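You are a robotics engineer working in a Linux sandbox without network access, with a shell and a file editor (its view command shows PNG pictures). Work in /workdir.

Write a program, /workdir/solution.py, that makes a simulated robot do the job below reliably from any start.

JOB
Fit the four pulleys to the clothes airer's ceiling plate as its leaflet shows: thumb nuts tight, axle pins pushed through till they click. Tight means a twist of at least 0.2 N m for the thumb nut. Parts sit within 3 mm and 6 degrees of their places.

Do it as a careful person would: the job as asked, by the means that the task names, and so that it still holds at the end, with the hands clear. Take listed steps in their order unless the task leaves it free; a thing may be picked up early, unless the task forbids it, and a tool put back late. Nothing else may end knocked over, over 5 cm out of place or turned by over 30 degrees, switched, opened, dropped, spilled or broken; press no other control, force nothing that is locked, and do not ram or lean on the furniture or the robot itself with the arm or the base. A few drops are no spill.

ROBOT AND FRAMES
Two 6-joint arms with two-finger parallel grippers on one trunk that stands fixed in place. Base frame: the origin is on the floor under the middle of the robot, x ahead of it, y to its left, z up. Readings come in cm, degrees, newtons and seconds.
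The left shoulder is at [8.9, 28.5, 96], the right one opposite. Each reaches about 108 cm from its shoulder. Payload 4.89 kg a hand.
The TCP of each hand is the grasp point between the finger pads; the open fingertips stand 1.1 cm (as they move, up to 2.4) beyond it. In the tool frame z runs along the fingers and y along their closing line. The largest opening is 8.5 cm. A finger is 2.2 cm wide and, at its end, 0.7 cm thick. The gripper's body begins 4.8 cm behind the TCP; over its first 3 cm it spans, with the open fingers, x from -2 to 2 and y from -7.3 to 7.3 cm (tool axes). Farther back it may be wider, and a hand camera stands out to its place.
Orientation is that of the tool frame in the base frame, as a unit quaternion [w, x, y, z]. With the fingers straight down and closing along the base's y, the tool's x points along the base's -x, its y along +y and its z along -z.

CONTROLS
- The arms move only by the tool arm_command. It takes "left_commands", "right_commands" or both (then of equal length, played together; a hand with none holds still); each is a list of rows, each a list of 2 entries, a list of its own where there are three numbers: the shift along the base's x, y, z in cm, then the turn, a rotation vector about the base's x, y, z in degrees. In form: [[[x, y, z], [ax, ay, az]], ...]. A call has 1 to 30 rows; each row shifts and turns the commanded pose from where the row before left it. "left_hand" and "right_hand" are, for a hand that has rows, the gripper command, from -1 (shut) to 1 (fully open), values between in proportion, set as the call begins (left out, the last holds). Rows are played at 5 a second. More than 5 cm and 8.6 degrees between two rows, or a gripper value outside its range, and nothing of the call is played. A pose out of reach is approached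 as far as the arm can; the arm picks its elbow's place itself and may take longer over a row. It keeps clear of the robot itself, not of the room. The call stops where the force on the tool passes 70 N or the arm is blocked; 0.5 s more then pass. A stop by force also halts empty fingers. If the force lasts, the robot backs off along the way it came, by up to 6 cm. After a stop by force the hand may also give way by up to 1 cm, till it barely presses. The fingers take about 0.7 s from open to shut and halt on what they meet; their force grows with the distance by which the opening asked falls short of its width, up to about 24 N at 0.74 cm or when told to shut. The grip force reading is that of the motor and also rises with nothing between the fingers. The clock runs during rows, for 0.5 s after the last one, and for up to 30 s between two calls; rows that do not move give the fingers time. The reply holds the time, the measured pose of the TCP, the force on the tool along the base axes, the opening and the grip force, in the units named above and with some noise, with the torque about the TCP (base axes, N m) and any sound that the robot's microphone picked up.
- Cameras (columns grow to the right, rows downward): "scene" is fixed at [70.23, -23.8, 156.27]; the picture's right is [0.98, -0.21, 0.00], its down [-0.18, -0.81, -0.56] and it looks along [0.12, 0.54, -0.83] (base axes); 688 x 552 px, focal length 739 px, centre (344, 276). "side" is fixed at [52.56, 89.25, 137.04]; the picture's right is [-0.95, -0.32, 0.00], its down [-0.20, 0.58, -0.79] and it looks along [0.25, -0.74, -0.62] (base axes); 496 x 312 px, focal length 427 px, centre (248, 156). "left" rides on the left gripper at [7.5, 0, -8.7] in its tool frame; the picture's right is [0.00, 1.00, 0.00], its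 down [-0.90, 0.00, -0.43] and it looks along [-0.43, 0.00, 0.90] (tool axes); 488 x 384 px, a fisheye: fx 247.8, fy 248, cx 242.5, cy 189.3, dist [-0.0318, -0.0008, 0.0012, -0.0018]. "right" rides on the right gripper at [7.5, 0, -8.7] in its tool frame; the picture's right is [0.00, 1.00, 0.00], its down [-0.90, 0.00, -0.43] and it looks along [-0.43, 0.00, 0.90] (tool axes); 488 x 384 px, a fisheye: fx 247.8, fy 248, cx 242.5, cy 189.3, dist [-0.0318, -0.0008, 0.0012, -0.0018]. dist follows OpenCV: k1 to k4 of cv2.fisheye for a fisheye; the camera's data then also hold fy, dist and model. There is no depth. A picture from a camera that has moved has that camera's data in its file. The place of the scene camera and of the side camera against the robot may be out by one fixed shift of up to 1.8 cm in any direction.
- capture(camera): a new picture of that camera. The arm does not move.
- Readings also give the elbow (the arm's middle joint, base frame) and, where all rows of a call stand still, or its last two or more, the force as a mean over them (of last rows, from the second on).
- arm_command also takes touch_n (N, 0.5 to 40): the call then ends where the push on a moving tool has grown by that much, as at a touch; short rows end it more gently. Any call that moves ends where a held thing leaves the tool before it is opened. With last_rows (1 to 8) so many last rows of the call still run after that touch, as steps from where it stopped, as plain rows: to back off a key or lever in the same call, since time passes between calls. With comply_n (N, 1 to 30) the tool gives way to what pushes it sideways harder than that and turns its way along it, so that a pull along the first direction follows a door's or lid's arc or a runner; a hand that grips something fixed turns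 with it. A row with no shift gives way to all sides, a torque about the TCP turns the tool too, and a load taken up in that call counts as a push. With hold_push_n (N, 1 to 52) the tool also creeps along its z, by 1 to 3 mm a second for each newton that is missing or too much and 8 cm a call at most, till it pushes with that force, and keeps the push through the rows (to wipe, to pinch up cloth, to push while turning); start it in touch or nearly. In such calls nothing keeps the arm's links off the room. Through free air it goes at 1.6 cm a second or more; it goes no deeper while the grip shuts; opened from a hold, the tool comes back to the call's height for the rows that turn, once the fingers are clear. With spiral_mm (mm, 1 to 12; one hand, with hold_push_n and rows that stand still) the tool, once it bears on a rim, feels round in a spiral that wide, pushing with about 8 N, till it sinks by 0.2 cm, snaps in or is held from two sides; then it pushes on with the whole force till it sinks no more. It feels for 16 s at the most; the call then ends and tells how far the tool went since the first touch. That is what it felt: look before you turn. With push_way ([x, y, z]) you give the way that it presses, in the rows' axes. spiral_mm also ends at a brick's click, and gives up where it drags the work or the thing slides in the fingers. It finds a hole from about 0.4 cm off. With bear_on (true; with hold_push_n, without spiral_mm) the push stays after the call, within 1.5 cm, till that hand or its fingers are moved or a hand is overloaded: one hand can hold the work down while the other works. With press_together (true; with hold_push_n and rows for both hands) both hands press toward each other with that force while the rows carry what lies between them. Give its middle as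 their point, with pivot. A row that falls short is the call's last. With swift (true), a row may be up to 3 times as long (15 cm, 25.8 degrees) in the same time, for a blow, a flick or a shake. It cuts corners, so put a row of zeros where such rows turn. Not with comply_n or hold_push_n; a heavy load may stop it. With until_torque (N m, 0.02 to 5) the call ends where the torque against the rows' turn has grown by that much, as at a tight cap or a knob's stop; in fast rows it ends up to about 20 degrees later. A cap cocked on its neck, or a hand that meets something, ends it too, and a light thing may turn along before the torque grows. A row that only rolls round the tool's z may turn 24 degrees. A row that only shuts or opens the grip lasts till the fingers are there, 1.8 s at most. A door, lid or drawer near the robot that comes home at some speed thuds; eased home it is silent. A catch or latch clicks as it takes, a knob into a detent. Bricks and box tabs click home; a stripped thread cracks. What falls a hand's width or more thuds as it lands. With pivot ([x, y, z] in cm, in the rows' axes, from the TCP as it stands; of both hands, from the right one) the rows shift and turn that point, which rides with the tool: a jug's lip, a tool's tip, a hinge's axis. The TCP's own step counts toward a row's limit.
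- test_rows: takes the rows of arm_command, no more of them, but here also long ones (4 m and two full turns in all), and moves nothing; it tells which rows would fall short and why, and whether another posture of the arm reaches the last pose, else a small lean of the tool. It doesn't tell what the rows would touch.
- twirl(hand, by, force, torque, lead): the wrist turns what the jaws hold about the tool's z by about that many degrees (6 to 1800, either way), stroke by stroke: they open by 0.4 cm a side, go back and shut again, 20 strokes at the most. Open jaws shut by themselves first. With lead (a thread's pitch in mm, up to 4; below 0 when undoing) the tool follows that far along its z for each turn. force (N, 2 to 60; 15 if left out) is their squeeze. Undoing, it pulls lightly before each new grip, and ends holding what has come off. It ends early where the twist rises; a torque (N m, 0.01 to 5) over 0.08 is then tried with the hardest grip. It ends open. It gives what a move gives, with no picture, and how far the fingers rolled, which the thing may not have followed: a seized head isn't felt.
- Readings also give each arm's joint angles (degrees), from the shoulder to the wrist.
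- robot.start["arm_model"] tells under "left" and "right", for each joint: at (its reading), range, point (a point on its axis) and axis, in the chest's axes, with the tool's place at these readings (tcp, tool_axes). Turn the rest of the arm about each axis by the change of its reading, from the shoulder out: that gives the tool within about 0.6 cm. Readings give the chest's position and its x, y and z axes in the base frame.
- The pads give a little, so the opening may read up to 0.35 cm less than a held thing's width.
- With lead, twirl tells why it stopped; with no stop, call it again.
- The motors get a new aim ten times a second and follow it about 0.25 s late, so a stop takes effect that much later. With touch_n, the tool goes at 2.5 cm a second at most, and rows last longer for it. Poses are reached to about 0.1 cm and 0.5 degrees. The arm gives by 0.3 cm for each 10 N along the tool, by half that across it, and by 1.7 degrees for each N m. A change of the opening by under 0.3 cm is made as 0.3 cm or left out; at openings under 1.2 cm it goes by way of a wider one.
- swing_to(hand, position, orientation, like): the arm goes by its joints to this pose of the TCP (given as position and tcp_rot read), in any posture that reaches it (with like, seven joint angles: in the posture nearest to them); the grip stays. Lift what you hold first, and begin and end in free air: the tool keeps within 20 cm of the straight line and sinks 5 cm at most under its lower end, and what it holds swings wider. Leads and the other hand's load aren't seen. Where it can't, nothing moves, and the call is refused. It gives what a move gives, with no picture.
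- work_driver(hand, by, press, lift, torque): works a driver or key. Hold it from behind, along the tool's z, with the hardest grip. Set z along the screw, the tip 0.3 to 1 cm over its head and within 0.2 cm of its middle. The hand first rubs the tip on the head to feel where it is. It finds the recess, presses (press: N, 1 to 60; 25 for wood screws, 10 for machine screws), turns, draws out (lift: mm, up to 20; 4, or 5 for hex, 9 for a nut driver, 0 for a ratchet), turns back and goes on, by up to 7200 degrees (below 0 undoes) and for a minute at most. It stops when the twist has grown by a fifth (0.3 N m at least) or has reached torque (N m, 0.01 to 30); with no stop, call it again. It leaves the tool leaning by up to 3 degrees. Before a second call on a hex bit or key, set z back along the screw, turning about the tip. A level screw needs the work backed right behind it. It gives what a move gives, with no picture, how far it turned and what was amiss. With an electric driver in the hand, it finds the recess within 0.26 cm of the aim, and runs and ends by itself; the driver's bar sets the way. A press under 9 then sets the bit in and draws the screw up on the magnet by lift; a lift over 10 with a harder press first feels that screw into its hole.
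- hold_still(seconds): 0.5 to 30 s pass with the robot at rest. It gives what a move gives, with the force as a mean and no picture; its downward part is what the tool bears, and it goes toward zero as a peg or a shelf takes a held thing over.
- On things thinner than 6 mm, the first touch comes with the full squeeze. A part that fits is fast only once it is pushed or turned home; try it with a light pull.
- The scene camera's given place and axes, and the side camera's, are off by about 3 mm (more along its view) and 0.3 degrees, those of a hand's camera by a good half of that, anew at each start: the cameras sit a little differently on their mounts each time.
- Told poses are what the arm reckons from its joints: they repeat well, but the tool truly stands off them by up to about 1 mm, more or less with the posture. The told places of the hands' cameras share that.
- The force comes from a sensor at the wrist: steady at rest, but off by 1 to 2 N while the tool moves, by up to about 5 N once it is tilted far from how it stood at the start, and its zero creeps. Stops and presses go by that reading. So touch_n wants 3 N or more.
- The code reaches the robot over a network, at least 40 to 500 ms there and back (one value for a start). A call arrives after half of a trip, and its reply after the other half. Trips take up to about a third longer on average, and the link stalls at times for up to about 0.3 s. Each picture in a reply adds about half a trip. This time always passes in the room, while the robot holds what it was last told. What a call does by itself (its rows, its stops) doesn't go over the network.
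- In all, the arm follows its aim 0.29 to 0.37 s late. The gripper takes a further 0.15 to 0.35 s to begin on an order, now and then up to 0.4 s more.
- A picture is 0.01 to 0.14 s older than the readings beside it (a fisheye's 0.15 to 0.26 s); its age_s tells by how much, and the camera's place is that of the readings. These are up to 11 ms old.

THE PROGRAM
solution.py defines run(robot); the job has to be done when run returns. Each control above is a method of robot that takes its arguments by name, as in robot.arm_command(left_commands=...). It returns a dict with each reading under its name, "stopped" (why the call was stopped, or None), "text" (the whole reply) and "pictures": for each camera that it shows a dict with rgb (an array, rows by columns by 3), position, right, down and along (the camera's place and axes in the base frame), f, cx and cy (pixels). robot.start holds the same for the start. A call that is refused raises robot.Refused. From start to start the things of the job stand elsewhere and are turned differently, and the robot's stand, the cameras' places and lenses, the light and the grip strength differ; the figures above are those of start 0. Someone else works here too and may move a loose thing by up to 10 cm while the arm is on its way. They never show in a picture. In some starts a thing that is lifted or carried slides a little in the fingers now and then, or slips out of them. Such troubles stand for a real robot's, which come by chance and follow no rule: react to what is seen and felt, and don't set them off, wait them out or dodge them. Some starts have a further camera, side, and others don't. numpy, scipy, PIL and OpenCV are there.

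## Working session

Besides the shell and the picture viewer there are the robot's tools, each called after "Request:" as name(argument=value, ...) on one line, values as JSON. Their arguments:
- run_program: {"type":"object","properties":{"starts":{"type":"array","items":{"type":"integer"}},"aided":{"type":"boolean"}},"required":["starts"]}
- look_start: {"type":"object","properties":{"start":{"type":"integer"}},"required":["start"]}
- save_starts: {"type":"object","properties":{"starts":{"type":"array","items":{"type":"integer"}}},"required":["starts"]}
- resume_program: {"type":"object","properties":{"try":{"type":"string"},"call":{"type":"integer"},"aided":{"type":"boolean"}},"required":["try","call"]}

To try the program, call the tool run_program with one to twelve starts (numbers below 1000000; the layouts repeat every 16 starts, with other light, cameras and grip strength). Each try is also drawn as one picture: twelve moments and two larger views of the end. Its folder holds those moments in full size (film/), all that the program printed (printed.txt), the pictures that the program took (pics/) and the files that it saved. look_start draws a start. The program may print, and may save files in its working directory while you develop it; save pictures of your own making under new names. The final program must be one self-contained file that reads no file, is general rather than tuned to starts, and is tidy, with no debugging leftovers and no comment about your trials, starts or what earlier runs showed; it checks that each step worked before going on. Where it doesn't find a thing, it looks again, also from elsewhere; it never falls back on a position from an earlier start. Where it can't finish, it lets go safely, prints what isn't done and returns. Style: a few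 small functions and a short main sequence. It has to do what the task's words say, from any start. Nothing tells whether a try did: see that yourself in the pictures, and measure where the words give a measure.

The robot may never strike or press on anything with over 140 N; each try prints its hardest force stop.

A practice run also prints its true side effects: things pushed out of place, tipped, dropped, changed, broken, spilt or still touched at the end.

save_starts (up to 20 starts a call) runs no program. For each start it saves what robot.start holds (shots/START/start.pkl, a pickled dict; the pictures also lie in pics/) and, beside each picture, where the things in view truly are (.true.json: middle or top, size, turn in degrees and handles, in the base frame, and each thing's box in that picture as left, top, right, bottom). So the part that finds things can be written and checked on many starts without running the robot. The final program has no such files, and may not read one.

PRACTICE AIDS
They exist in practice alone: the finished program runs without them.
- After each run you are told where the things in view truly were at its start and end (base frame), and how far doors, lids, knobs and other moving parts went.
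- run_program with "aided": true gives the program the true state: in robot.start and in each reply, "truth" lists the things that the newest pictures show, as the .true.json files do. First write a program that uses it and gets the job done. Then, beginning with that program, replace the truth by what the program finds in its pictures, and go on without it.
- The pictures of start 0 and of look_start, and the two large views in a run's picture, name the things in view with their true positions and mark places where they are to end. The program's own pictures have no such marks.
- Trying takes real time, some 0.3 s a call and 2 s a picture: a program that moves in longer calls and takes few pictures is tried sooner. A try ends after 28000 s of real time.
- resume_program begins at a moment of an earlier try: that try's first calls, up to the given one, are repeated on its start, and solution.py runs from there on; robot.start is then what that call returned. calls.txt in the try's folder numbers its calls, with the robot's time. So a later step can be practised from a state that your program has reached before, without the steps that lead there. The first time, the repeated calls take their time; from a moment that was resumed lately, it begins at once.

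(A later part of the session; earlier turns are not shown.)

```bash
cd /workdir/src; cat f_handle.py g_job.py z_dev.py
```

```text
# ---------------------------------------------------------------- fetching and carrying

FINGER = 2.3   # how far the fingertips stand beyond the TCP
PARKED = {"left": frame((55, 40, 100), DOWN), "right": frame((38, -26, 100), DOWN)}


def grip_pose(part, pose, yaw, pitch):
    """The tool's pose for taking a part, turned by yaw and tipped forward by pitch."""
    rotation = pose[:3, :3] @ turn(yaw * Z) @ turn(-pitch * Y) @ DOWN
    rise = 0.6 * np.cos(np.radians(pitch)) + 1.1 * abs(np.sin(np.radians(pitch)))
    return frame(at(pose, part.tips) + rise * Z - (FINGER - 0.6) * rotation[:, 2], rotation)


def finger_room(bench, part, pose, yaw):
    side = turn(yaw * Z) @ Y * (part.opening / 2 + 0.35)
    return min(bench.clearance(at(pose, s * side), but=pose) for s in (-1, 1)) - 1.1


def grips(arm, bench, part, pose, steepest):
    """The reachable ways to take a part, the most upright first, each with the part's pose."""
    outward = np.degrees(np.arctan2(*(at(pose) - arm.pivots[0])[1::-1]))
    for pitch in range(0, steepest + 1, 5):
        if part is NUT:
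            yaws = [outward - heading(pose) + off for off in (0, 20, -20, 40, -40, 65, -65, 90)]
            yaws.sort(key=lambda yaw: -min(finger_room(bench, part, pose, yaw), 0.3))
            yaws = [yaw for yaw in yaws if finger_room(bench, part, pose, yaw) > 0] or yaws[:1]
            ways = [(pose @ frame(rotation=turn(yaw * Z)), 0) for yaw in yaws]
        else:
            ways = [(pose, 0), (pose, 180)]
        for facing, yaw in ways:
            forward = pitch * np.sign(np.cos(np.radians(heading(facing) + yaw - outward)))
            if forward > 30:
                yaw, forward = yaw + 180, -forward
            grip = grip_pose(part, facing, yaw, forward)
            if arm.reaches(grip):
                yield grip, facing


def plan_grip(arm, bench, part, pose, goal, steepest=30):
    """A grip with which the arm gets the part to the goal, and the part's pose in the hand."""
    for grip, facing in grips(arm, bench, part, pose, steepest):
        held = inv(grip) @ facing
        if goal is None or arm.reaches(goal @ inv(held)):
            return grip, held
    return None


def look_closely(arm, bench, part, pose, plan):
    """Look from above till the part is seen where the hand waits. Gives its pose and the plan."""
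    for _ in range(4):
        way = plan(pose)
        require(way, f"the {part.name} is out of reach")
        arm.go(raised(way[0], 7), 7)
        seen = bench.spot([arm.look()], part, at(pose), 12)
        others = [other for other in bench.loose[part] if other is not pose]
        seen = [new for new in seen if all(norm(at(new) - at(other)) > 1.5 for other in others)]
        bench.loose[part] = others
        require(seen, f"the {part.name} is gone")
        before, pose = pose, min(seen, key=lambda new: norm(at(new) - at(pose)))
        others.append(pose)
        change = inv(before) @ pose
        if norm(at(change)) < 1 and (part is NUT or abs(wrap(heading(change), part.period)) < 8):
            way = plan(pose)
            require(way, f"the {part.name} is out of reach")
            return pose, way
    raise Setback(f"the {part.name} does not stay in its place")


def take(arm, bench, part, pose, plan):
    """Pick a loose part up. Gives its pose in the hand and the pose that it was taken from."""
    pose, (grip, held) = look_closely(arm, bench, part, pose, plan)
    arm.aim(raised(grip, 3), part.opening)
    arm.shift(-3 * Z, step=0.5, touch_n=6)
    log('take', part.name, at(grip), at(arm.pose()) - at(grip), arm.read('ft_force'))  # dev
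    require(arm.pose()[2, 3] - grip[2, 3] < 0.3, f"the fingers met something beside the {part.name}")
    width = arm.grip(0)
    require(abs(width - part.width) < 0.3, f"the fingers missed the {part.name}")
    source = grip @ held
    held = inv(arm.pose()) @ source
    held[1, 3] = 0
    bench.loose[part] = [other for other in bench.loose[part] if other is not pose]
    truth(arm, part, held, 'gripped')  # dev
    require(arm.shift(7 * Z, step=2.5), f"the {part.name} slipped out")
    return held, source


def check_held(arm, view, part, held):
    """The part's pose in the hand as the view shows it."""
    require(abs(arm.read("width") - part.width) < 0.3, f"the {part.name} slipped out")
    pose, quality = refine([view], part.outline, arm.pose() @ held, [0.2, 0.1, 0, 0, 0, 0.3])
    slid = at(inv(arm.pose() @ held) @ pose)
    log('held', part.name, slid, quality)  # dev
    truth(arm, part, held, 'held')  # dev
    return inv(arm.pose()) @ pose if quality > 0.5 else held


def lower(arm, target, height):
    """Lower what the hand holds onto its seat, giving way sideways. Tells how far short it stays."""
    arm.aim(raised(target, height))
    unloaded = arm.read("ft_force")
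    arm.shift(-(height + 0.15) * Z, step=0.25, touch_n=4)
    for tries in range(9):
        log('  lower', at(arm.pose()) - at(target), arm.read('ft_force') - unloaded, bool(arm.reply['stopped']))  # dev
        if arm.pose()[2, 3] - target[2, 3] < 0.12:
            break
        if tries == 4 and (arm.read("ft_force") - unloaded)[2] > 4.5:
            arm.play([(0 * Z, 0 * Z)] * 3, hold_push_n=8, spiral_mm=3)
            log('  spiral', arm.reply['text'][:110], arm.reply['text'][110:220], arm.reply['text'][-220:-110], arm.reply['text'][-110:])  # dev
        else:
            arm.shift(arm.give(arm.read("ft_force") - unloaded - 6 * Z))
    return arm.pose()[2, 3] - target[2, 3]


def let_go(arm, opening):
    arm.grip(opening)
    arm.shift(7 * Z, step=2.5)


def set_down(arm, bench, part, held, pose):
    arm.go(raised(pose @ inv(held), 7))
    arm.go(raised(pose @ inv(held), 1.5))
    arm.shift(-1.7 * Z, step=0.3, touch_n=4)
    let_go(arm, part.opening)
    bench.loose[part].append(pose)


def bring_near(left, right, bench, part, pose, goal):
    """Move a part that the left hand cannot carry to the goal to a free place where it can."""
    corners = [at(bench.plate, [x, y, 0]) for x in (-4.5, 4.5) for y in (-15.5, 15.5)]
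    known = corners + [at(other) for poses in bench.laid_out.values() for other in poses]
    area = cv2.convexHull(np.float32([point[:2] for point in known]))
    steps = sorted((x * X + y * Y for x in range(-30, 31, 2) for y in range(-30, 31, 2)), key=norm)
    for place in (frame(step) @ pose for step in steps):
        body = [at(place, x * X) for x in ((0, 4.6) if part is YOKE else (0,))]
        if (all(cv2.pointPolygonTest(area, point[:2].tolist(), True) > -1.5 and bench.clearance(point, pose) > 3.2
                and (abs(at(inv(bench.plate), point)[:2]) > [6.5, 17.5]).any() for point in body)
                and plan_grip(left, bench, part, place, goal, 20)):
            break
    else:
        raise Setback(f"there is no free place for the {part.name}")
    for arm, steepest in ((left, 35), (right, 55), (left, 50)):
        if plan_grip(arm, bench, part, pose, None, steepest):
            break
    if arm is right:
        left.go(PARKED["left"])
    held, source = take(arm, bench, part, pose,
                        lambda seen: plan_grip(arm, bench, part, seen, None, steepest))
    set_down(arm, bench, part, held, frame(at(place), source[:3, :3]))
    if arm is right:
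        right.go(raised(right.pose(), 8))
        right.go(PARKED["right"])


def fetch(left, right, bench, part, goal):
    """Take the loose part that is nearest to the goal into the left hand."""
    for lookouts in (LOOKOUTS[:4], LOOKOUTS[4:]):
        if not bench.loose[part]:
            bench.loose[part] = bench.spot(look_around(left, lookouts), part, BENCH, 36)[:4]
    require(bench.loose[part], f"no loose {part.name} is to be found")

    def plan(pose):
        return plan_grip(left, bench, part, pose, goal)

    poses = sorted(bench.loose[part], key=lambda pose: norm(at(pose) - at(goal)))
    pose = next((pose for pose in poses if plan(pose)), None)
    if pose is None:
        bring_near(left, right, bench, part, poses[0], goal)
        pose = bench.loose[part][-1]
    return take(left, bench, part, pose, plan)


# ---------------------------------------------------------------- the steps of the leaflet

def hover(arm, bench, part, held, place, height):
    """Hold the part over `place()`, and see the plate and the part anew from there."""
    for _ in range(3):
        arm.go(raised(place() @ inv(held), 7))
        arm.go(raised(place() @ inv(held), height))
        view = arm.look()
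        if bench.find_plate(view) < 1:
            return check_held(arm, view, part, held)
        arm.shift(4 * Z)
    raise Setback("the plate does not stay in its place")


def put_on(left, right, bench, part, station):
    """Put a yoke, a nut or a wheel in its place from above."""
    held, source = fetch(left, right, bench, part, bench.home(part, station))
    approach = {YOKE: 1.9, NUT: 1.1, WHEEL: 3.0}[part]
    held = hover(left, bench, part, held, lambda: bench.home(part, station), approach + 1.5)
    short = lower(left, bench.home(part, station) @ inv(held), approach)
    if short > 0.25:
        left.shift(7 * Z, step=2.5)
        set_down(left, bench, part, held, source)
        raise Setback(f"the {part.name} did not go down into its place")
    let_go(left, part.opening)
    moved = bench.find_plate(left.look())
    truth(left, part, None, 'placed', bench.home(part, station))  # dev
    require(moved < 0.6, f"the plate moved under the {part.name}")


def over_nut(bench, station, yaw):
    """The tool's pose for turning a nut, with the fingertips clear of the yoke's foot."""
    return frame(at(bench.station(station), [4.6, 0, 2.9]), attitude(bench.skew() + yaw))


def pinch_nut(arm):
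    """Grip the nut, and move the hand to where it no longer drags the plate sideways."""
    unloaded = arm.read("ft_force")
    require(abs(arm.grip(0) - NUT.width) < 0.3, "there is no thumb nut on the stud")
    log('  pinch', at(arm.pose()), arm.read('ft_force') - unloaded)  # dev
    return arm.give((arm.read("ft_force") - unloaded) * [1, 1, 0])


def reach_for_nut(arm, pose):
    arm.aim(raised(pose, 2), 3.7)
    arm.shift(-2 * Z, step=0.5, touch_n=6)
    require(arm.pose()[2, 3] - pose[2, 3] < 0.3, "the fingers met something beside the thumb nut")


def roll(arm, angle, per_row, shift=0 * Z, opening=None, **options):
    """Roll the wrist. A new opening gets three rows to itself first."""
    count = int(abs(angle) / per_row) + 1
    rows = [(0 * Z, 0 * Z)] * (3 * (opening is not None)) + [(shift / count, angle / count * Z)] * count
    return arm.play(rows, opening, **options)


def run_down(arm, bench, station):
    """Spin the nut clockwise down its stud till it stops, and stops again at once in a new grip."""
    def wrist():
        return arm.read("joint angles")[-1]

    pose = raised(over_nut(bench, station, 0), 0.15)
    arm.go(raised(pose, 4), 3.7)
    roll(arm, 72 - wrist(), 23)
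    reach_for_nut(arm, frame(at(pose), arm.pose()[:3, :3]))
    roll(arm, 90, 23, pinch_nut(arm), 3.7)
    turned, free = 0, True
    for _ in range(16):
        start, was_free = wrist(), free
        sink = -(0.1 + 0.05 * (turned == 0)) * Z
        free = roll(arm, -start - 162, 23 if turned < 1800 and free else 10, pinch_nut(arm) + sink,
                    until_torque=0.1)
        stroke = start - wrist()
        turned += stroke
        log('  stroke', turned, free, at(arm.pose()), arm.read('ft_force'), arm.read('ft_torque'))  # dev
        if not free and not was_free and stroke < 45:
            let_go(arm, 3.7)
            truth(arm, NUT, None, 'run down', bench.home(NUT, station))  # dev
            return
        roll(arm, 162 - wrist(), 23, -sink if free else (pose[2, 3] - arm.pose()[2, 3]) * Z, 3.7)
        log('  back', at(arm.pose()), arm.read('ft_force'))  # dev
    raise Setback("the thumb nut does not run down")


def tighten(arm, bench, station):
    """Twist the nut tight, with the hand's camera turned away from the hand that holds the plate."""
    arm.go(raised(over_nut(bench, station, -75), 5), 3.7)
    bench.find_plate(arm.look())
    for _ in range(4):
        reach_for_nut(arm, over_nut(bench, station, -75))
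        unloaded, centring = arm.read("ft_torque")[2], pinch_nut(arm)
        for _ in range(3):
            roll(arm, -11.9, 4, centring / 3)
            twist = arm.read("ft_torque")[2] - unloaded
            log('  twist', twist, yaw_and_lean(arm.pose())[0], arm.read('ft_force'), arm.read('grasp_force'))  # dev
            if twist > 0.3:
                let_go(arm, 3.7)
                truth(arm, NUT, None, 'twisted', bench.home(NUT, station))  # dev
                return
        let_go(arm, 3.7)
    raise Setback("the thumb nut does not get tight")


def hold_plate(watcher, arm, bench, x, left, bearing):
    """Press the plate down with the shut fingers, leaning away from the other hand."""
    watcher.go(raised(over_nut(bench, STATIONS[0], -30), 8))
    bench.find_plate(watcher.look())
    poses = []
    for yaw, pitch in ((bearing, 30), (bearing, 35), (bearing - 20, 35), (bearing - 35, 35)):
        rotation = turn((bench.skew() + yaw) * Z) @ turn(-pitch * Y) @ DOWN
        poses.append(frame(bench.along(x, left) - rotation @ [1.1, 0, 2.37], rotation))
    pose = next((pose for pose in poses if arm.reaches(pose)), poses[-1])
    arm.go(raised(pose, 7), 0)
    arm.aim(raised(pose, 0.8))
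    unloaded = arm.read("ft_force")
    arm.shift(-1.3 * Z, step=0.25, touch_n=5)
    log('hold', at(arm.pose()) - at(pose), arm.read('ft_force') - unloaded)  # dev
    require(abs(arm.pose()[2, 3] - pose[2, 3]) < 0.3, "the right hand did not come down on the plate")
    for push in (20, 40, 40, 40):
        arm.shift(arm.give(arm.read("ft_force") - unloaded - push * Z), step=0.25)
        log('  hold', at(arm.pose()) - at(pose), arm.read('ft_force') - unloaded)  # dev


def park(arm):
    arm.shift(8 * Z, step=2)
    arm.go(PARKED[arm.hand])


def insert_pin(left, right, bench, station):
    held, source = fetch(left, right, bench, PIN, bench.home(PIN, station))
    held = check_held(left, left.look(), PIN, held)

    def place():
        """Home, but drawn back clear of the cheek and rolled away from the right hand."""
        return bench.home(PIN, station) @ frame(-3.1 * X, turn(-20 * np.sign(bench.plate[0, 0]) * X))

    left.go(raised(place() @ inv(held), 7))
    left.go(raised(place() @ inv(held), 3))
    bench.find_plate(left.look())
    truth(left, PIN, held, 'hover')  # dev
    left.aim(place() @ inv(held))
    axis, unloaded = bench.plate[:3, 0], left.read("ft_force")
    for _ in range(16):
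        short = (at(bench.home(PIN, station)) - at(left.pose() @ held)) @ axis
        force = left.read("ft_force") - unloaded
        log('  pin', short, force @ bench.plate[:3, :3], at(inv(bench.home(PIN, station)) @ left.pose() @ held))  # dev
        if short < 0.6 or -force @ axis > 14:
            break
        left.shift(0.25 * axis + 0.7 * left.give(force - force @ axis * axis), step=0.13)
    if short > 1.25:
        left.go(place() @ inv(held))
        left.shift(7 * Z)
        set_down(left, bench, PIN, held, source)
        raise Setback("the axle pin did not go through")
    left.shift(left.give(force))
    left.grip(PIN.opening)
    left.shift(-5 * left.pose()[:3, 2])
    truth(left, PIN, None, 'inserted', bench.home(PIN, station))  # dev


def click_pin(arm, bench, station):
    """Squeeze the pin home between one finger on its head and one on the far cheek."""
    def pose(gap):
        yoke = bench.station(station)
        rotation = yoke[:3, :3] @ turn(-8 * Y) @ turn(-90 * np.sign(yoke[0, 0]) * Z) @ DOWN
        return frame(at(yoke, [1.05 - gap / 2, 0, 2.81]) - 2.2 * rotation[:, 2], rotation)

    arm.go(raised(pose(4.8), 5), 5.7)
    bench.find_plate(arm.look())
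    arm.aim(raised(pose(4.8), 2))
    arm.shift(-2 * Z, step=0.5, touch_n=6)
    require(arm.pose()[2, 3] - pose(4.8)[2, 3] < 0.3, "the fingers met something beside the axle pin")
    heard = ""
    for before, gap, opening in ((4.8, 4.5, 4.5), (4.5, 4.0, 4.0), (4.0, 3.7, 0), (3.7, 3.6, 0)):
        arm.play([((at(pose(gap)) - at(pose(before))) / 2, 0 * Z)] * 2 + [(0 * Z, 0 * Z)], opening)
        heard += arm.reply["text"]
        log('  squeeze', arm.read('width'), arm.read('grasp_force'), arm.read('ft_force'), 'heard' in arm.reply['text'] and arm.reply['text'].split('heard')[1][:30])  # dev
    width = arm.read("width")
    let_go(arm, 5.2)
    truth(arm, PIN, None, 'clicked', bench.home(PIN, station))  # dev
    require(3.3 < width < 3.8, "the axle pin did not click home")


# ---------------------------------------------------------------- main sequence

def leaflet(left, right, bench):
    """The steps in their order: what each is called, the hand that does it, and its call."""
    yield "find the plate and the parts", left, survey, left, bench
    for number, station in enumerate(STATIONS, 1):
        yield f"set yoke {number}", left, put_on, left, right, bench, YOKE, station
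    for number, station in enumerate(STATIONS, 1):
        yield f"set thumb nut {number}", left, put_on, left, right, bench, NUT, station
        yield f"run thumb nut {number} down", left, run_down, left, bench, station
    yield "hold the plate", right, hold_plate, left, right, bench, -3.3, -14.9, 90
    for number, station in enumerate(STATIONS, 1):
        yield f"tighten thumb nut {number}", left, tighten, left, bench, station
    yield "free the plate", right, park, right
    for number, station in enumerate(STATIONS, 1):
        yield f"set wheel {number}", left, put_on, left, right, bench, WHEEL, station
    for first, spot in ((0, (3.5, -7.2, 65)), (2, (3.3, -14.9, 90))):
        yield "hold the plate", right, hold_plate, left, right, bench, *spot
        for number, station in enumerate(STATIONS[first:first + 2], first + 1):
            yield f"insert axle pin {number}", left, insert_pin, left, right, bench, station
            yield f"click axle pin {number}", left, click_pin, left, bench, station
        yield "free the plate", right, park, right
    yield "draw back", left, park, left


def persist(arm, step, *arguments):
    """Do a step; after a setback, let go, draw back and begin it again."""
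    for tries_left in range(3, -1, -1):
        try:
            return step(*arguments)
        except Setback as setback:
            log('SETBACK', step.__name__, setback, arm.reply['stopped'])  # dev
            let_go(arm, arm.read("width") + 1)
            if not tries_left:
                raise


def run(robot):
    dev_start(robot)  # dev
    left, right, bench = Arm(robot, "left"), Arm(robot, "right"), Bench()
    steps = list(leaflet(left, right, bench))
    steps = dev_resume(steps, left, right, bench)  # dev
    try:
        if not RESUME:  # dev
          right.go(PARKED["right"], 0)  # dev
        while steps:
            dev_step(steps, left, right, bench)  # dev
            persist(*steps[0][1:])
            steps.pop(0)
    except (Setback, robot.Refused) as setback:
        print(f"Stopped: {setback}. Not done:", ", ".join(step[0] for step in steps))
    dev_end(robot)  # dev


# DEV-ONLY
DEV = {}
np.set_printoptions(suppress=True, linewidth=200, precision=2)
def log(*a):
    t = DEV.get('time', 0)
    s = ' '.join(f'{x:.2f}' if isinstance(x, (float, np.floating)) else str(x)[:110] for x in a)
    with open('log.txt', 'a') as f: f.write(f"{t:7.1f} #{DEV.get('n', 0):4d} {s}\n")
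    if a[0] == 'SETBACK': DEV['set'].append(f"{t:.0f} {s[8:70]}")
def dev_start(robot):
    DEV.update(robot=robot, n=0, set=[], truth=None)
    for name in ('arm_command', 'capture'):
        def wrapped(f=getattr(robot, name), **k):
            r = f(**k); DEV['n'] += 1; DEV['time'] = r.get('time', DEV.get('time', 0))
            if r.get('truth') is not None and 'pictures' in r and r['pictures']: DEV['truth'] = r['truth']
            t = r.get('text', '')
            if 'heard' in t: log('   HEARD', t.split('heard')[1].split('\n')[0][:60])
            if r.get('stopped') and 'as was asked' not in r['stopped'] and 'amount asked' not in r['stopped']: log('   STOPPED', r['stopped'][:110], r['stopped'][110:220])
            return r
        setattr(robot, name, wrapped)
def dev_end(robot):
    print('END', DEV['time'], DEV['set'])
def truth(arm, part, held, tag, home=None):
    if 'truth' not in DEV['robot'].start: return
    if tag not in ('held', 'placed', 'hover'): DEV['robot'].capture(camera=arm.hand)
    T = DEV['truth']; T = T['things'] if isinstance(T, dict) else T
    ref = arm.pose() @ held if home is None else home
    off = {YOKE: [2.475, 0, 1.7], PIN: [1.37, 0, 0]}.get(part, [0, 0, 0])
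    c = [t for t in T if part.name in t['name']]
    if not c: return log('   TRUE', tag, 'none')
    t = min(c, key=lambda t: norm(at(ref, off) - t['centre']))
    log('   TRUE', tag, part.name, at(inv(ref), t['centre']) - off, 'yaw', t['yaw'] if part is NUT else wrap(t['yaw'] + 90 - heading(ref), 180), 'tilt', t['tilt'], t['foot_top_z'])

import pickle, base64
RESUME = None
def dev_step(steps, left, right, bench):
    state = dict(left=len(steps), n=DEV['n'], mounts=(left.mount, right.mount),
                 bench={k: ({p.name: x for p, x in v.items()} if isinstance(v, dict) and k in ('loose', 'laid_out') else v) for k, v in bench.__dict__.items()})
    DEV.setdefault('states', {})[DEV['n']] = pickle.dumps(state)
    pickle.dump(DEV['states'], open('states.pkl', 'wb'))
    log('STEP', steps[0][0])
def dev_resume(steps, left, right, bench):
    if not RESUME: return steps
    state = pickle.loads(base64.b64decode(RESUME))
    left.mount[:], right.mount[:] = state['mounts']
    DEV['n'] = state['n']
    for k, v in state['bench'].items():
        setattr(bench, k, {p: v[p.name] for p in PARTS if p.name in v} if k in ('loose', 'laid_out') else v)
    return steps[-state['left']:][:COUNT]
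```

```bash
cd /workdir/dev; cat solid.py t9.py exp1.py; python drops.py 2>/dev/null | head -150
```

```text
class Solid(NamedTuple):
    """A box, or the cylinder that fills it along `axis` (0 for x, 2 for z)."""
    low: tuple
    high: tuple
    axis: int = None

    def holds(self, points):
        half = np.subtract(self.high, self.low) / 2
        off = abs(points - self.low - half) / (half - 0.03)
        if self.axis is not None:
            off[..., 1] = np.hypot(off[..., 1], off[..., 2 - self.axis])
        return off.max(-1) < 1

    def edges(self, sight):
        low, high = np.array(self.low), np.array(self.high)
        if self.axis is None:
            corners = np.array(list(product(*zip(low, high))))
            ends = [pair for pair in combinations(corners, 2) if (pair[0] != pair[1]).sum() == 1]
            rims = []
        else:
            axis, radius = np.eye(3)[self.axis], high[1]
            side = radius * unit(np.cross(axis, sight))
            ends = [(low * axis + s * side, high * axis + s * side) for s in (-1, 1)]
            rims = [circle(end * axis, axis, radius, int(radius * 25)) for end in (low, high)]
        return np.vstack(rims + [line(a, b, 0 * Z, int(norm(b - a) / 0.25)) for a, b in ends])[:, :6]


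def drum_solid(axis, radius, start, end):
    low, high = np.full(3, -radius), np.full(3, radius)
    low[axis], high[axis] = start, end
    return Solid(low, high, axis)


class Body:
    """A part's shape as seen from any side."""
    def __init__(self, solids, holes, lies):
        self.solids, self.lies = solids, np.array([turn(lie) for lie in lies])
        self.sights = unit(np.random.default_rng(0).normal(size=(500, 3)))
        self.edges = np.float32([self.seen_from(sight, holes) for sight in self.sights])
        self.hull = np.vstack([solid.edges(unit(X + Y + Z))[::2, :3] for solid in solids])
        self.middle = (self.hull.min(0) + self.hull.max(0)) / 2

    def seen_from(self, sight, holes):
        rows = np.vstack([solid.edges(sight) for solid in self.solids]
                         + [circle(*hole, 10)[:, :6] for hole in holes])
        rays = rows[:, None, :3] + np.arange(0.1, 6, 0.15)[:, None] * sight
        rows = rows[~np.any([solid.holds(rays) for solid in self.solids], axis=(0, 2))]
        return rows[np.linspace(0, len(rows) - 1, 72).astype(int)]

BODIES = {
 'yoke': Body([Solid((-1.05, -1.5, 0), (6, 1.5, 0.3)), Solid((-1.05, -1.5, 0.25), (-0.75, 1.5, 3.4)), Solid((0.75, -1.5, 0.25), (1.05, 1.5, 3.4))],
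              [([x, 0, z], Z, 0.3) for x in (2.2, 4.6) for z in (0, 0.3)] + [([x, 0, 2.56], X, 0.33) for x in (-1.05, 1.05)],
              [0 * X, 0 * X, 90 * X, -90 * X, -90 * Y, 148 * Y]),
 'thumb nut': Body([drum_solid(2, 1.24, -0.3, 0.7), drum_solid(2, 0.7, -0.7, -0.25)], [(z * Z, Z, 0.28) for z in (-0.7, 0.7)], [0 * X, 90 * X, 180 * X]),
 'wheel': Body([drum_solid(0, 1.83, -0.63, 0.63)], [(x * X, X, 0.32) for x in (-0.63, 0.63)], [0 * X, 90 * Y]),
 'axle pin': Body([drum_solid(0, 0.7, -0.35, 0.35), drum_solid(0, 0.28, 0.3, 3.4)], [], [0 * X, 7 * Y]),
}

def fields(view, rgb, name, blur):
    rgb = np.sqrt(np.clip(rgb, 0, None))
    dy, dx = np.gradient(cv2.GaussianBlur(rgb, (0, 0), 0.7), axis=(0, 1))
    tensor = np.dstack([(dx * dx - dy * dy).sum(2), (2 * dx * dy).sum(2)]) / ((dx * dx + dy * dy).sum(2, keepdims=True) + EPS ** 2)
    return cv2.GaussianBlur(tensor, (0, 0), blur)
EPS = 0.04
def prep(view, picture):
    rgb = picture["rgb"].astype(np.float32)
    rgb /= np.median((rgb / (rgb.mean(2, keepdims=True) + 1e-3))[20:200, 80:-80], axis=(0, 1)) * 100
    view.rgb = rgb
    r, g, b = np.moveaxis(cv2.GaussianBlur(rgb, (0, 0), 0.7) + 0.02, 2, 0)
    table = np.percentile(g[20:200, 80:-80], 25)
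    ramp = lambda x, a, b: np.clip((x - a) / (b - a), 0, 1)
    steel = ramp(b / r, 0.9, 0.98) * ramp(b / table, 1.25, 1.6)
    view.masks = {'yoke': steel, 'axle pin': steel, 'thumb nut': ramp(b / g, 0.65, 0.5) * ramp(g / r, 0.55, 0.62) * ramp(g / r, 0.98, 0.9),
                  'wheel': ramp(g / r, 0.62, 0.55) * ramp(b / g, 0.95, 0.85)}
    return view

def lookup(view, image, pixels):
    return cv2.remap(image, np.float32(pixels), None, cv2.INTER_LINEAR).reshape(*pixels.shape[:2], -1) * view.shows(pixels)[..., None]

def match(views, maps, body, rotations, places):
    score = 0
    for view, image in zip(views, maps):
        sights = np.einsum("nji,nj->ni", rotations, view.eye - places)
        rows = body.edges[(sights @ body.sights.T).argmax(1)]
        points, tangents = ((rows[..., :3] - body.middle) @ rotations.transpose(0, 2, 1) + places[:, None], rows[..., 3:] @ rotations.transpose(0, 2, 1))
        pixels = view.pixels(points)
        u, v = np.moveaxis(unit(view.pixels(points + 0.05 * tangents) - pixels), 2, 0)
        seen = lookup(view, image, pixels)
        score += (seen[..., 0] * (v * v - u * u) - 2 * seen[..., 1] * u * v + COL * seen[..., 2]).mean(1)
    return score / len(views)
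COL = 0.5
def search(views, name, centre, reach, level, taken, rng=np.random.default_rng(0)):
    body = BODIES[name]
    ticks = np.arange(-reach, reach, 0.3)
    grid = np.stack(np.meshgrid(ticks, ticks, [0.6, 1.4, 2.2], indexing='ij'), -1).reshape(len(ticks), -1, 3) + np.r_[centre[:2], level]
    weight = np.prod([lookup(view, cv2.GaussianBlur(view.masks[name], (0, 0), 3), view.pixels(grid)) + 0.05 for view in views], axis=0).ravel()
    grid = grid.reshape(-1, 3)
    if len(taken): weight *= cKDTree(taken[:, :2]).query(grid[:, :2])[0] > 0.9
    count = 20000
    rotations = (Rotation.from_rotvec(rng.normal(size=(count, 3)) * rng.uniform(0, 0.5, (count, 1)) + 0 * Z).as_matrix()
                 @ Rotation.from_euler('z', rng.uniform(0, 2 * np.pi, (count, 1))).as_matrix() @ rng.choice(body.lies, count))
    places = rng.choice(grid, count, p=weight / weight.sum()) + rng.normal(size=(count, 3)) * np.ptp(body.hull, axis=0).max() / 8
    places[:, 2] = level - (rotations[:, 2] @ (body.hull - body.middle).T).min(1) + abs(rng.normal(size=count)) * 0.7
    for step, keep in zip(np.geomspace(0.45, 0.025, 12), np.geomspace(600, 5, 12).astype(int)):
        maps = [np.dstack([fields(view, view.rgb, name, 7 * step + 0.3), cv2.GaussianBlur(view.masks[name], (0, 0), 7 * step + 1.5)]) for view in views]
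        scores = match(views, maps, body, rotations, places)
        best = np.argsort(-scores)[:keep]
        rotations, places = rotations[best], places[best]
        for _ in range(2):
            brood = max(8, 1200 // keep)
            noise = rng.normal(size=(2, brood, keep, 3)) * step * rng.uniform(0.2, 1, (2, brood, keep, 1))
            noise[:, 0] = 0
            tried = Rotation.from_rotvec(noise[0].reshape(-1, 3) * 2 / np.ptp(body.hull, axis=0).max()).as_matrix() @ np.tile(rotations, (brood, 1, 1)), (places + noise[1]).reshape(-1, 3)
            scores = match(views, maps, body, *tried).reshape(brood, keep)
            best = scores.argmax(0) * keep + np.arange(keep)
            rotations, places = tried[0][best], tried[1][best]
    best = scores.max(0).argmax()
    return scores.max(), frame(places[best], rotations[best]) @ frame(-body.middle)
exec(open('/workdir/dev/samp.py').read().split("if __name__")[0])
from itertools import product, combinations
from scipy.spatial import cKDTree
exec(open('/workdir/dev/solid.py').read())
from drops import rows as DROPS
def case(st,i):
    S=samples(st)[i:i+3]; t=dropped(st,i); name=S[0]['part']
    views=[prep(sview(s),s['picture']) for s in S]
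    others=[o for s in S for o in things(s) if np.linalg.norm(np.subtract(o['centre'],t['centre']))>0.3 and 'plate' not in o['name']]
    taken=[at(tpose(o),BODIES[o['name'].replace('pulley ','')].hull) for o in others if (name in o['name'] or (name in('yoke','axle pin') and ('yoke' in o['name'] or 'pin' in o['name'])))]
    return S,t,name,views,np.vstack(taken) if taken else np.zeros((0,3))
def overlay(s,view,name,pose,c,label):
    body=BODIES[name]; px=view.pixels(np.array(c)); r=52 if name=='yoke' else 35; k=104//r+(name!='yoke')*1; k=2 if r==52 else 3
    im=crop(s['picture']['rgb'],px,r,k); im=cv2.resize((255*(im/255)**0.75).astype(np.uint8),(208,208)); f=208/(2*r)
    rows=body.edges[(at(inv(pose),view.eye)@body.sights.T).argmax()]
    for p in (view.pixels(at(pose,rows[:,:3]))-px+r)*f: cv2.circle(im,(int(p[0]*16),int(p[1]*16)),16,(0,255,0),-1,cv2.LINE_AA,4)
    cv2.putText(im,label,(2,12),0,0.45,(255,255,0)); return im
if __name__=='__main__':
    tiles=[]
    for key in sys.argv[1:]:
        st,i=key.split('.'); st=200+int(st); i=int(i)
        S,t,name,views,taken=case(st,i); t0=time.time()
        sc,pose=search(views,name,S[0]['extra']['where'],6,72,taken)
        print(key,name,round(sc,2),at(pose,BODIES[name].middle)-t['centre'],t['tilt'],round(np.degrees(np.arccos(pose[2,2 if 'nut' in name else 0]))),round(time.time()-t0,1))
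        for s,v in zip(S,views): tiles.append(overlay(s,v,name,pose,t['centre'],key))
    sheet(tiles,6,'s')

RNG = np.random.default_rng()
SAMPLES = []
def snap(arm, tag, part, extra=None):
    r = DEV['robot'].capture(camera=arm.hand)
    SAMPLES.append(dict(tag=tag, part=part.name, picture=r['pictures'][arm.hand], width=float(arm.read('width')), mount=arm.mount.copy(), truth=r.get('truth'), tool=arm.pose(), extra=extra))
    pickle.dump(SAMPLES, open('samples.pkl', 'wb'))
def drop(left, right, bench, part):
    station = STATIONS[RNG.integers(4)]
    h = RNG.choice([2.0, 3.5, 5.0, 7.0])
    kind = 'drop'
    try:
        if not bench.loose[part]: return
        pose = bench.loose[part][0]
        goal = bench.home(part, station)
        plan = lambda p: plan_grip(left, bench, part, p, goal)
        if not plan(pose):
            bench.loose[part].pop(0); return
        held, source = take(left, bench, part, pose, plan)
        snap(left, 'held', part, held)
        t = RNG.uniform(0, 1) if h > 4 else 0
        place = at(source) * (1 - t) + t * at(goal); place[2] = at(source)[2]
        if t and norm((place - at(bench.station(DEV['station'])))[:2]) < 6: place = at(source)
        left.go(frame(place + 7 * Z, source[:3, :3]) @ inv(held))
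        left.go(frame(place + h * Z, source[:3, :3]) @ inv(held))
        truth(left, part, held, 'before drop')
        left.grip(part.opening + 1)
    except Setback as e:
        kind = 'SLIP' if 'held thing left' in (left.reply['stopped'] or '') else 'fail'
        log('SETBACK', 'drop', e, kind)
        h = left.pose()[2, 3] - 74.5
    where = at(left.pose()); where[2] = bench.level()
    left.shift(5 * Z, opening=8.5)
    for offset, yaw, pitch in (((-2, 0, 12), 0, 15), ((-1, -3, 9), 60, 15), ((-1, 3, 9), -60, 15)):
        target = frame(where + offset, turn(yaw * Z) @ turn(-pitch * Y) @ DOWN)
        if not left.reaches(target, 0): target = frame(where + offset - 6 * X, turn(yaw * Z / 2) @ turn(-25 * Y) @ DOWN)
        left.go(target)
        snap(left, kind, part, dict(where=where, h=h, plate=bench.plate))
    T = SAMPLES[-1]['truth']; T = T['things'] if isinstance(T, dict) else T
    c = sorted([t for t in T if part.name in t['name']], key=lambda t: norm(where[:2] - t['centre'][:2]))
    log('DROPPED', kind, part.name, h, where, *[f"{t['centre']} yaw {t['yaw']} tilt {t['tilt']} {t['foot_top_z']}" for t in c[:2]])
def leaflet(left, right, bench):
    station = DEV['station'] = STATIONS[RNG.integers(4)]
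    log('STATION', station)
    yield "survey", left, survey, left, bench
    yield "yoke", left, put_on, left, right, bench, YOKE, station
    yield "nut", left, put_on, left, right, bench, NUT, station
    yield "run", left, run_down, left, bench, station
    yield "hold", right, hold_plate, left, right, bench, -3.3, -14.9, 90
    yield "tighten", left, tighten, left, bench, station
    yield "free", right, park, right
    yield "wheel", left, put_on, left, right, bench, WHEEL, station
    yield "hold", right, hold_plate, left, right, bench, *((3.5, -7.2, 65) if station > 0 else (3.3, -14.9, 90))
    yield "pin", left, insert_pin, left, right, bench, station
    yield "click", left, click_pin, left, bench, station
    yield "free", right, park, right
    for part in (PIN, WHEEL, NUT, YOKE):
        for _ in range(3):
            yield "drop", left, drop, left, right, bench, part
def persist(arm, step, *arguments):
    for tries_left in range(1, -1, -1):
        try:
            return step(*arguments)
        except (Setback, DEV['robot'].Refused) as setback:
            log('SETBACK', step.__name__, setback, arm.reply['stopped'])
            snap(arm, 'setback', NUT)
            let_go(arm, arm.read("width") + 1)
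yoke
  h 2.0 24.39 d2.6 t90 0.0-3.4 | 24.47 d2.6 t90 0.0-3.4 | 26.37 d2.7 t90 0.0-3.4 | 26.45 d2.5 t90 0.0-3.4 | 27.39 d2.4 t90 0.0-3.4 | 29.33 d2.3 t90 0.0-3.4 | 29.37 d2.3 t90 0.0-3.4 | 32.43 d2.8 t90 0.0-3.4 | 32.47 d2.8 t90 0.0-3.4 | 35.33 d3.2 t90 0.0-3.4
  h 3.5 27.47 d3.0 t90 0.0-3.4 | 28.40 d3.0 t90 0.0-3.4 | 28.44 d3.8 t90 0.0-3.4 | 28.48 d3.9 t90 0.0-3.4 | 29.41 d2.9 t172 0.0-7.4 | 33.37 d3.3 t90 0.0-3.4 | 33.41 d2.8 t90 0.0-3.4 | 34.43 d3.6 t90 0.0-3.4
  h 5.0 24.43 d3.2 t90 0.0-3.4 | 25.43 d3.2 t85 0.0-5.0 | 25.47 d4.1 t90 0.0-3.4 | 26.41 d2.8 t90 0.0-3.4 | 30.46 d3.3 t90 0.0-3.4 | 31.36 d1.9 t107 0.4-5.7 | 32.39 d3.4 t90 0.0-3.4 | 34.35 d3.3 t90 0.0-3.4 | 34.39 d3.0 t90 0.0-3.4 | 35.37 d4.2 t90 0.0-3.4
  h 7.0 25.39 d2.1 t86 0.0-3.9 | 27.43 d1.4 t106 0.4-5.6 | 30.42 d2.0 t101 0.4-5.1 | 31.40 d2.2 t85 0.2-4.2 | 31.44 d2.3 t90 0.4-3.8 | 33.45 d4.5 t90 0.0-3.4 | 35.41 d4.8 t90 0.0-3.0
  h 8.1 S30.38 d2.2 t90 0.0-3.4
thumb nut
  h 2.0 24.27 d0.1 t0 0.0-1.4 | 24.31 d0.0 t0 0.0-1.4 | 25.27 d0.1 t0 0.0-1.4 | 26.33 d0.7 t0 0.0-1.4 | 28.32 d0.2 t0 0.0-1.4 | 29.29 d4.8 t180 0.0-1.4 | 31.32 d0.1 t0 0.0-1.4 | 34.27 d0.1 t0 0.0-1.4 | 35.21 d1.4 t90 0.0-2.6
  h 3.5 25.31 d93.3 t90 -72.5--68.9 | 26.29 d0.2 t0 0.0-1.4 | 27.27 d1.4 t90 -0.4-3.0 | 27.31 d0.1 t0 0.0-1.4 | 30.31 d0.1 t0 0.0-1.4 | 31.28 d0.1 t0 0.0-1.4 | 32.31 d3.4 t180 0.0-1.4 | 34.31 d0.2 t0 0.0-1.4
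  h 5.0 24.35 d0.9 t0 0.0-1.4 | 25.35 d3.3 t180 0.4-1.8 | 28.36 d0.4 t0 0.4-1.8 | 30.27 d0.0 t0 0.4-1.8 | 32.27 d1.8 t90 -0.4-3.0 | 32.35 d0.4 t0 0.0-1.4 | 33.25 d2.3 t90 -0.4-3.0 | 33.33 d0.3 t41 -0.2-3.1 | 35.25 d0.8 t34 -0.6-2.5 | 35.29 d67.3 t180 -72.0--70.6
  h 7.0 26.25 d4.5 t171 0.3-2.2 | 27.35 d0.1 t0 0.0-1.4 | 28.28 d0.1 t0 0.0-1.4 | 30.35 d0.5 t39 -0.6-2.6 | 33.29 d3.8 t168 0.0-1.9
wheel
  h 2.0 27.15 d0.2 t90 0.5-4.2 | 28.24 d0.2 t90 -0.1-4.9 | 30.16 d0.3 t90 -0.2-5.0 | 31.13 d0.2 t90 -0.2-5.0 | 33.13 d0.1 t90 -0.2-5.0 | 33.17 d0.1 t90 0.5-4.4 | 34.19 d0.0 t90 0.5-4.3
  h 3.5 24.19 d0.2 t90 0.3-4.5 | 25.15 d1.3 t0 1.5-2.8 | 25.19 d0.0 t90 0.2-4.6 | 25.23 d0.2 t90 -0.1-4.8 | 26.13 d0.1 t90 0.4-4.4 | 26.17 d0.0 t90 0.1-4.7 | 26.21 d0.3 t90 0.0-4.8 | 28.16 d0.2 t90 0.5-4.2 | 29.15 d0.2 t90 0.3-4.5 | 30.23 d0.0 t90 0.1-4.7 | 32.15 d0.0 t90 0.5-4.2 | 34.23 d0.0 t90 0.1-4.7 | 35.17 d0.2 t90 0.5-4.3
  h 5.0 24.15 d0.0 t90 0.4-4.2 | 24.23 d2.1 t180 1.5-2.8 | 27.19 d3.2 t0 0.0-1.3 | 27.23 d0.2 t90 0.1-4.7 | 28.20 d0.3 t90 -0.1-4.7 | 31.17 d0.2 t90 0.5-4.2 | 33.21 d10.2 t0 0.0-1.3
  h 7.0 29.19 d9.5 t90 -0.2-4.0 | 31.21 d0.4 t92 0.1-4.6 | 32.19 d0.1 t90 0.4-4.4 | 32.23 d0.1 t90 0.4-4.2 | 34.15 d0.0 t90 0.1-4.5
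  h 8.5 S30.19 d4.8 t90 -0.2-5.0
axle pin
  h 2.0 24.7 d1.7 t90 0.8-2.2 | 25.3 d1.5 t90 0.6-2.4 | 25.11 d1.6 t90 0.8-2.2 | 31.5 d1.6 t90 0.8-2.2 | 32.7 d1.6 t90 0.7-2.3 | 32.11 d5.4 t90 0.8-2.2 | 34.3 d9.6 t90 2.1-3.9 | 35.5 d1.8 t90 0.6-2.4 | 35.13 d1.8 t90 0.6-2.4
  h 3.5 24.11 d1.7 t90 0.6-2.4 | 25.7 d1.5 t90 0.8-2.2 | 26.5 d1.5 t90 0.8-2.2 | 26.9 d1.6 t90 0.6-2.4 | 27.7 d1.6 t90 0.7-2.3 | 28.12 d1.8 t90 0.7-2.3 | 29.3 d1.6 t90 0.8-2.2 | 30.4 d1.5 t90 0.8-2.2 | 30.12 d1.6 t90 0.8-2.2 | 31.9 d1.6 t90 0.8-2.2 | 34.7 d1.7 t90 0.6-2.4
  h 5.0 27.3 d3.8 t90 0.8-2.2 | 28.4 d1.7 t90 0.8-2.2 | 29.11 d9.0 t90 -0.1-1.5 | 30.8 d3.2 t90 0.8-2.2 | 32.3 d1.6 t90 -0.2-1.6 | 35.9 d3.3 t90 0.8-2.2
  h 7.0 27.11 d1.7 t90 0.5-2.5 | 28.8 d10.1 t90 0.8-2.2 | 29.7 d2.1 t90 0.1-2.1 | 33.5 d2.5 t93 -0.1-1.7 | 33.9 d2.9 t90 0.6-2.4 | 34.11 d0.2 t126 -0.1-3.5
```

```bash
cd /workdir/runs/018_start213; ls; grep -n "pin\|STEP\|hold" log.txt | sed -n 1,400p | tail -120
```

```text
calls.txt
film
film.png
log.txt
pics
printed.txt
solution.py
states.pkl
1:    2.2 #   1 STEP find the plate and the parts
15:   25.8 #  17   spot axle pin [67.31 17.03 73.41] -3.28 1.76
16:   25.8 #  17   spot axle pin [67.57 22.07 73.41] -4.35 1.71
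17:   25.8 #  17   spot axle pin [67.88 27.06 73.41] -3.96 1.68
18:   25.8 #  17   spot axle pin [68.16 32.01 73.41] -2.34 1.67
19:   25.8 #  17   spot axle pin [80.91 31.56 73.41] 80.52 1.53
20:   25.8 #  17   spot axle pin [92.48  7.25 73.41] -93.28 1.41
21:   25.8 #  17 STEP set yoke 1
31:   63.5 #  36 STEP set yoke 2
42:   89.5 #  53 STEP set yoke 3
52:  119.4 #  69 STEP set yoke 4
75:  190.2 # 112 STEP set thumb nut 1
85:  217.7 # 131 STEP run thumb nut 1 down
96:  319.7 # 172 STEP set thumb nut 2
106:  344.9 # 188 STEP run thumb nut 2 down
117:  450.9 # 229 STEP set thumb nut 3
128:  479.1 # 246 STEP run thumb nut 3 down
140:  602.5 # 292 STEP set thumb nut 4
157:  680.6 # 331 STEP run thumb nut 4 down
168:  797.8 # 373 STEP hold the plate
170:  814.0 # 380 hold [ 0.1  -0.01  0.11] [0.  0.3 0.8]
171:  815.5 # 381   hold [ 0.1  -0.01  0.1 ] [-3.1 -3.4 14.8]
172:  817.1 # 382   hold [ 0.09 -0.02  0.09] [-6.6 -4.7 33.4]
173:  818.4 # 383   hold [ 0.07 -0.04  0.09] [-2.6 -0.1 38.8]
174:  819.5 # 384   hold [ 0.07 -0.04  0.09] [-2.5 -0.4 39.1]
175:  819.5 # 384 STEP tighten thumb nut 1
```

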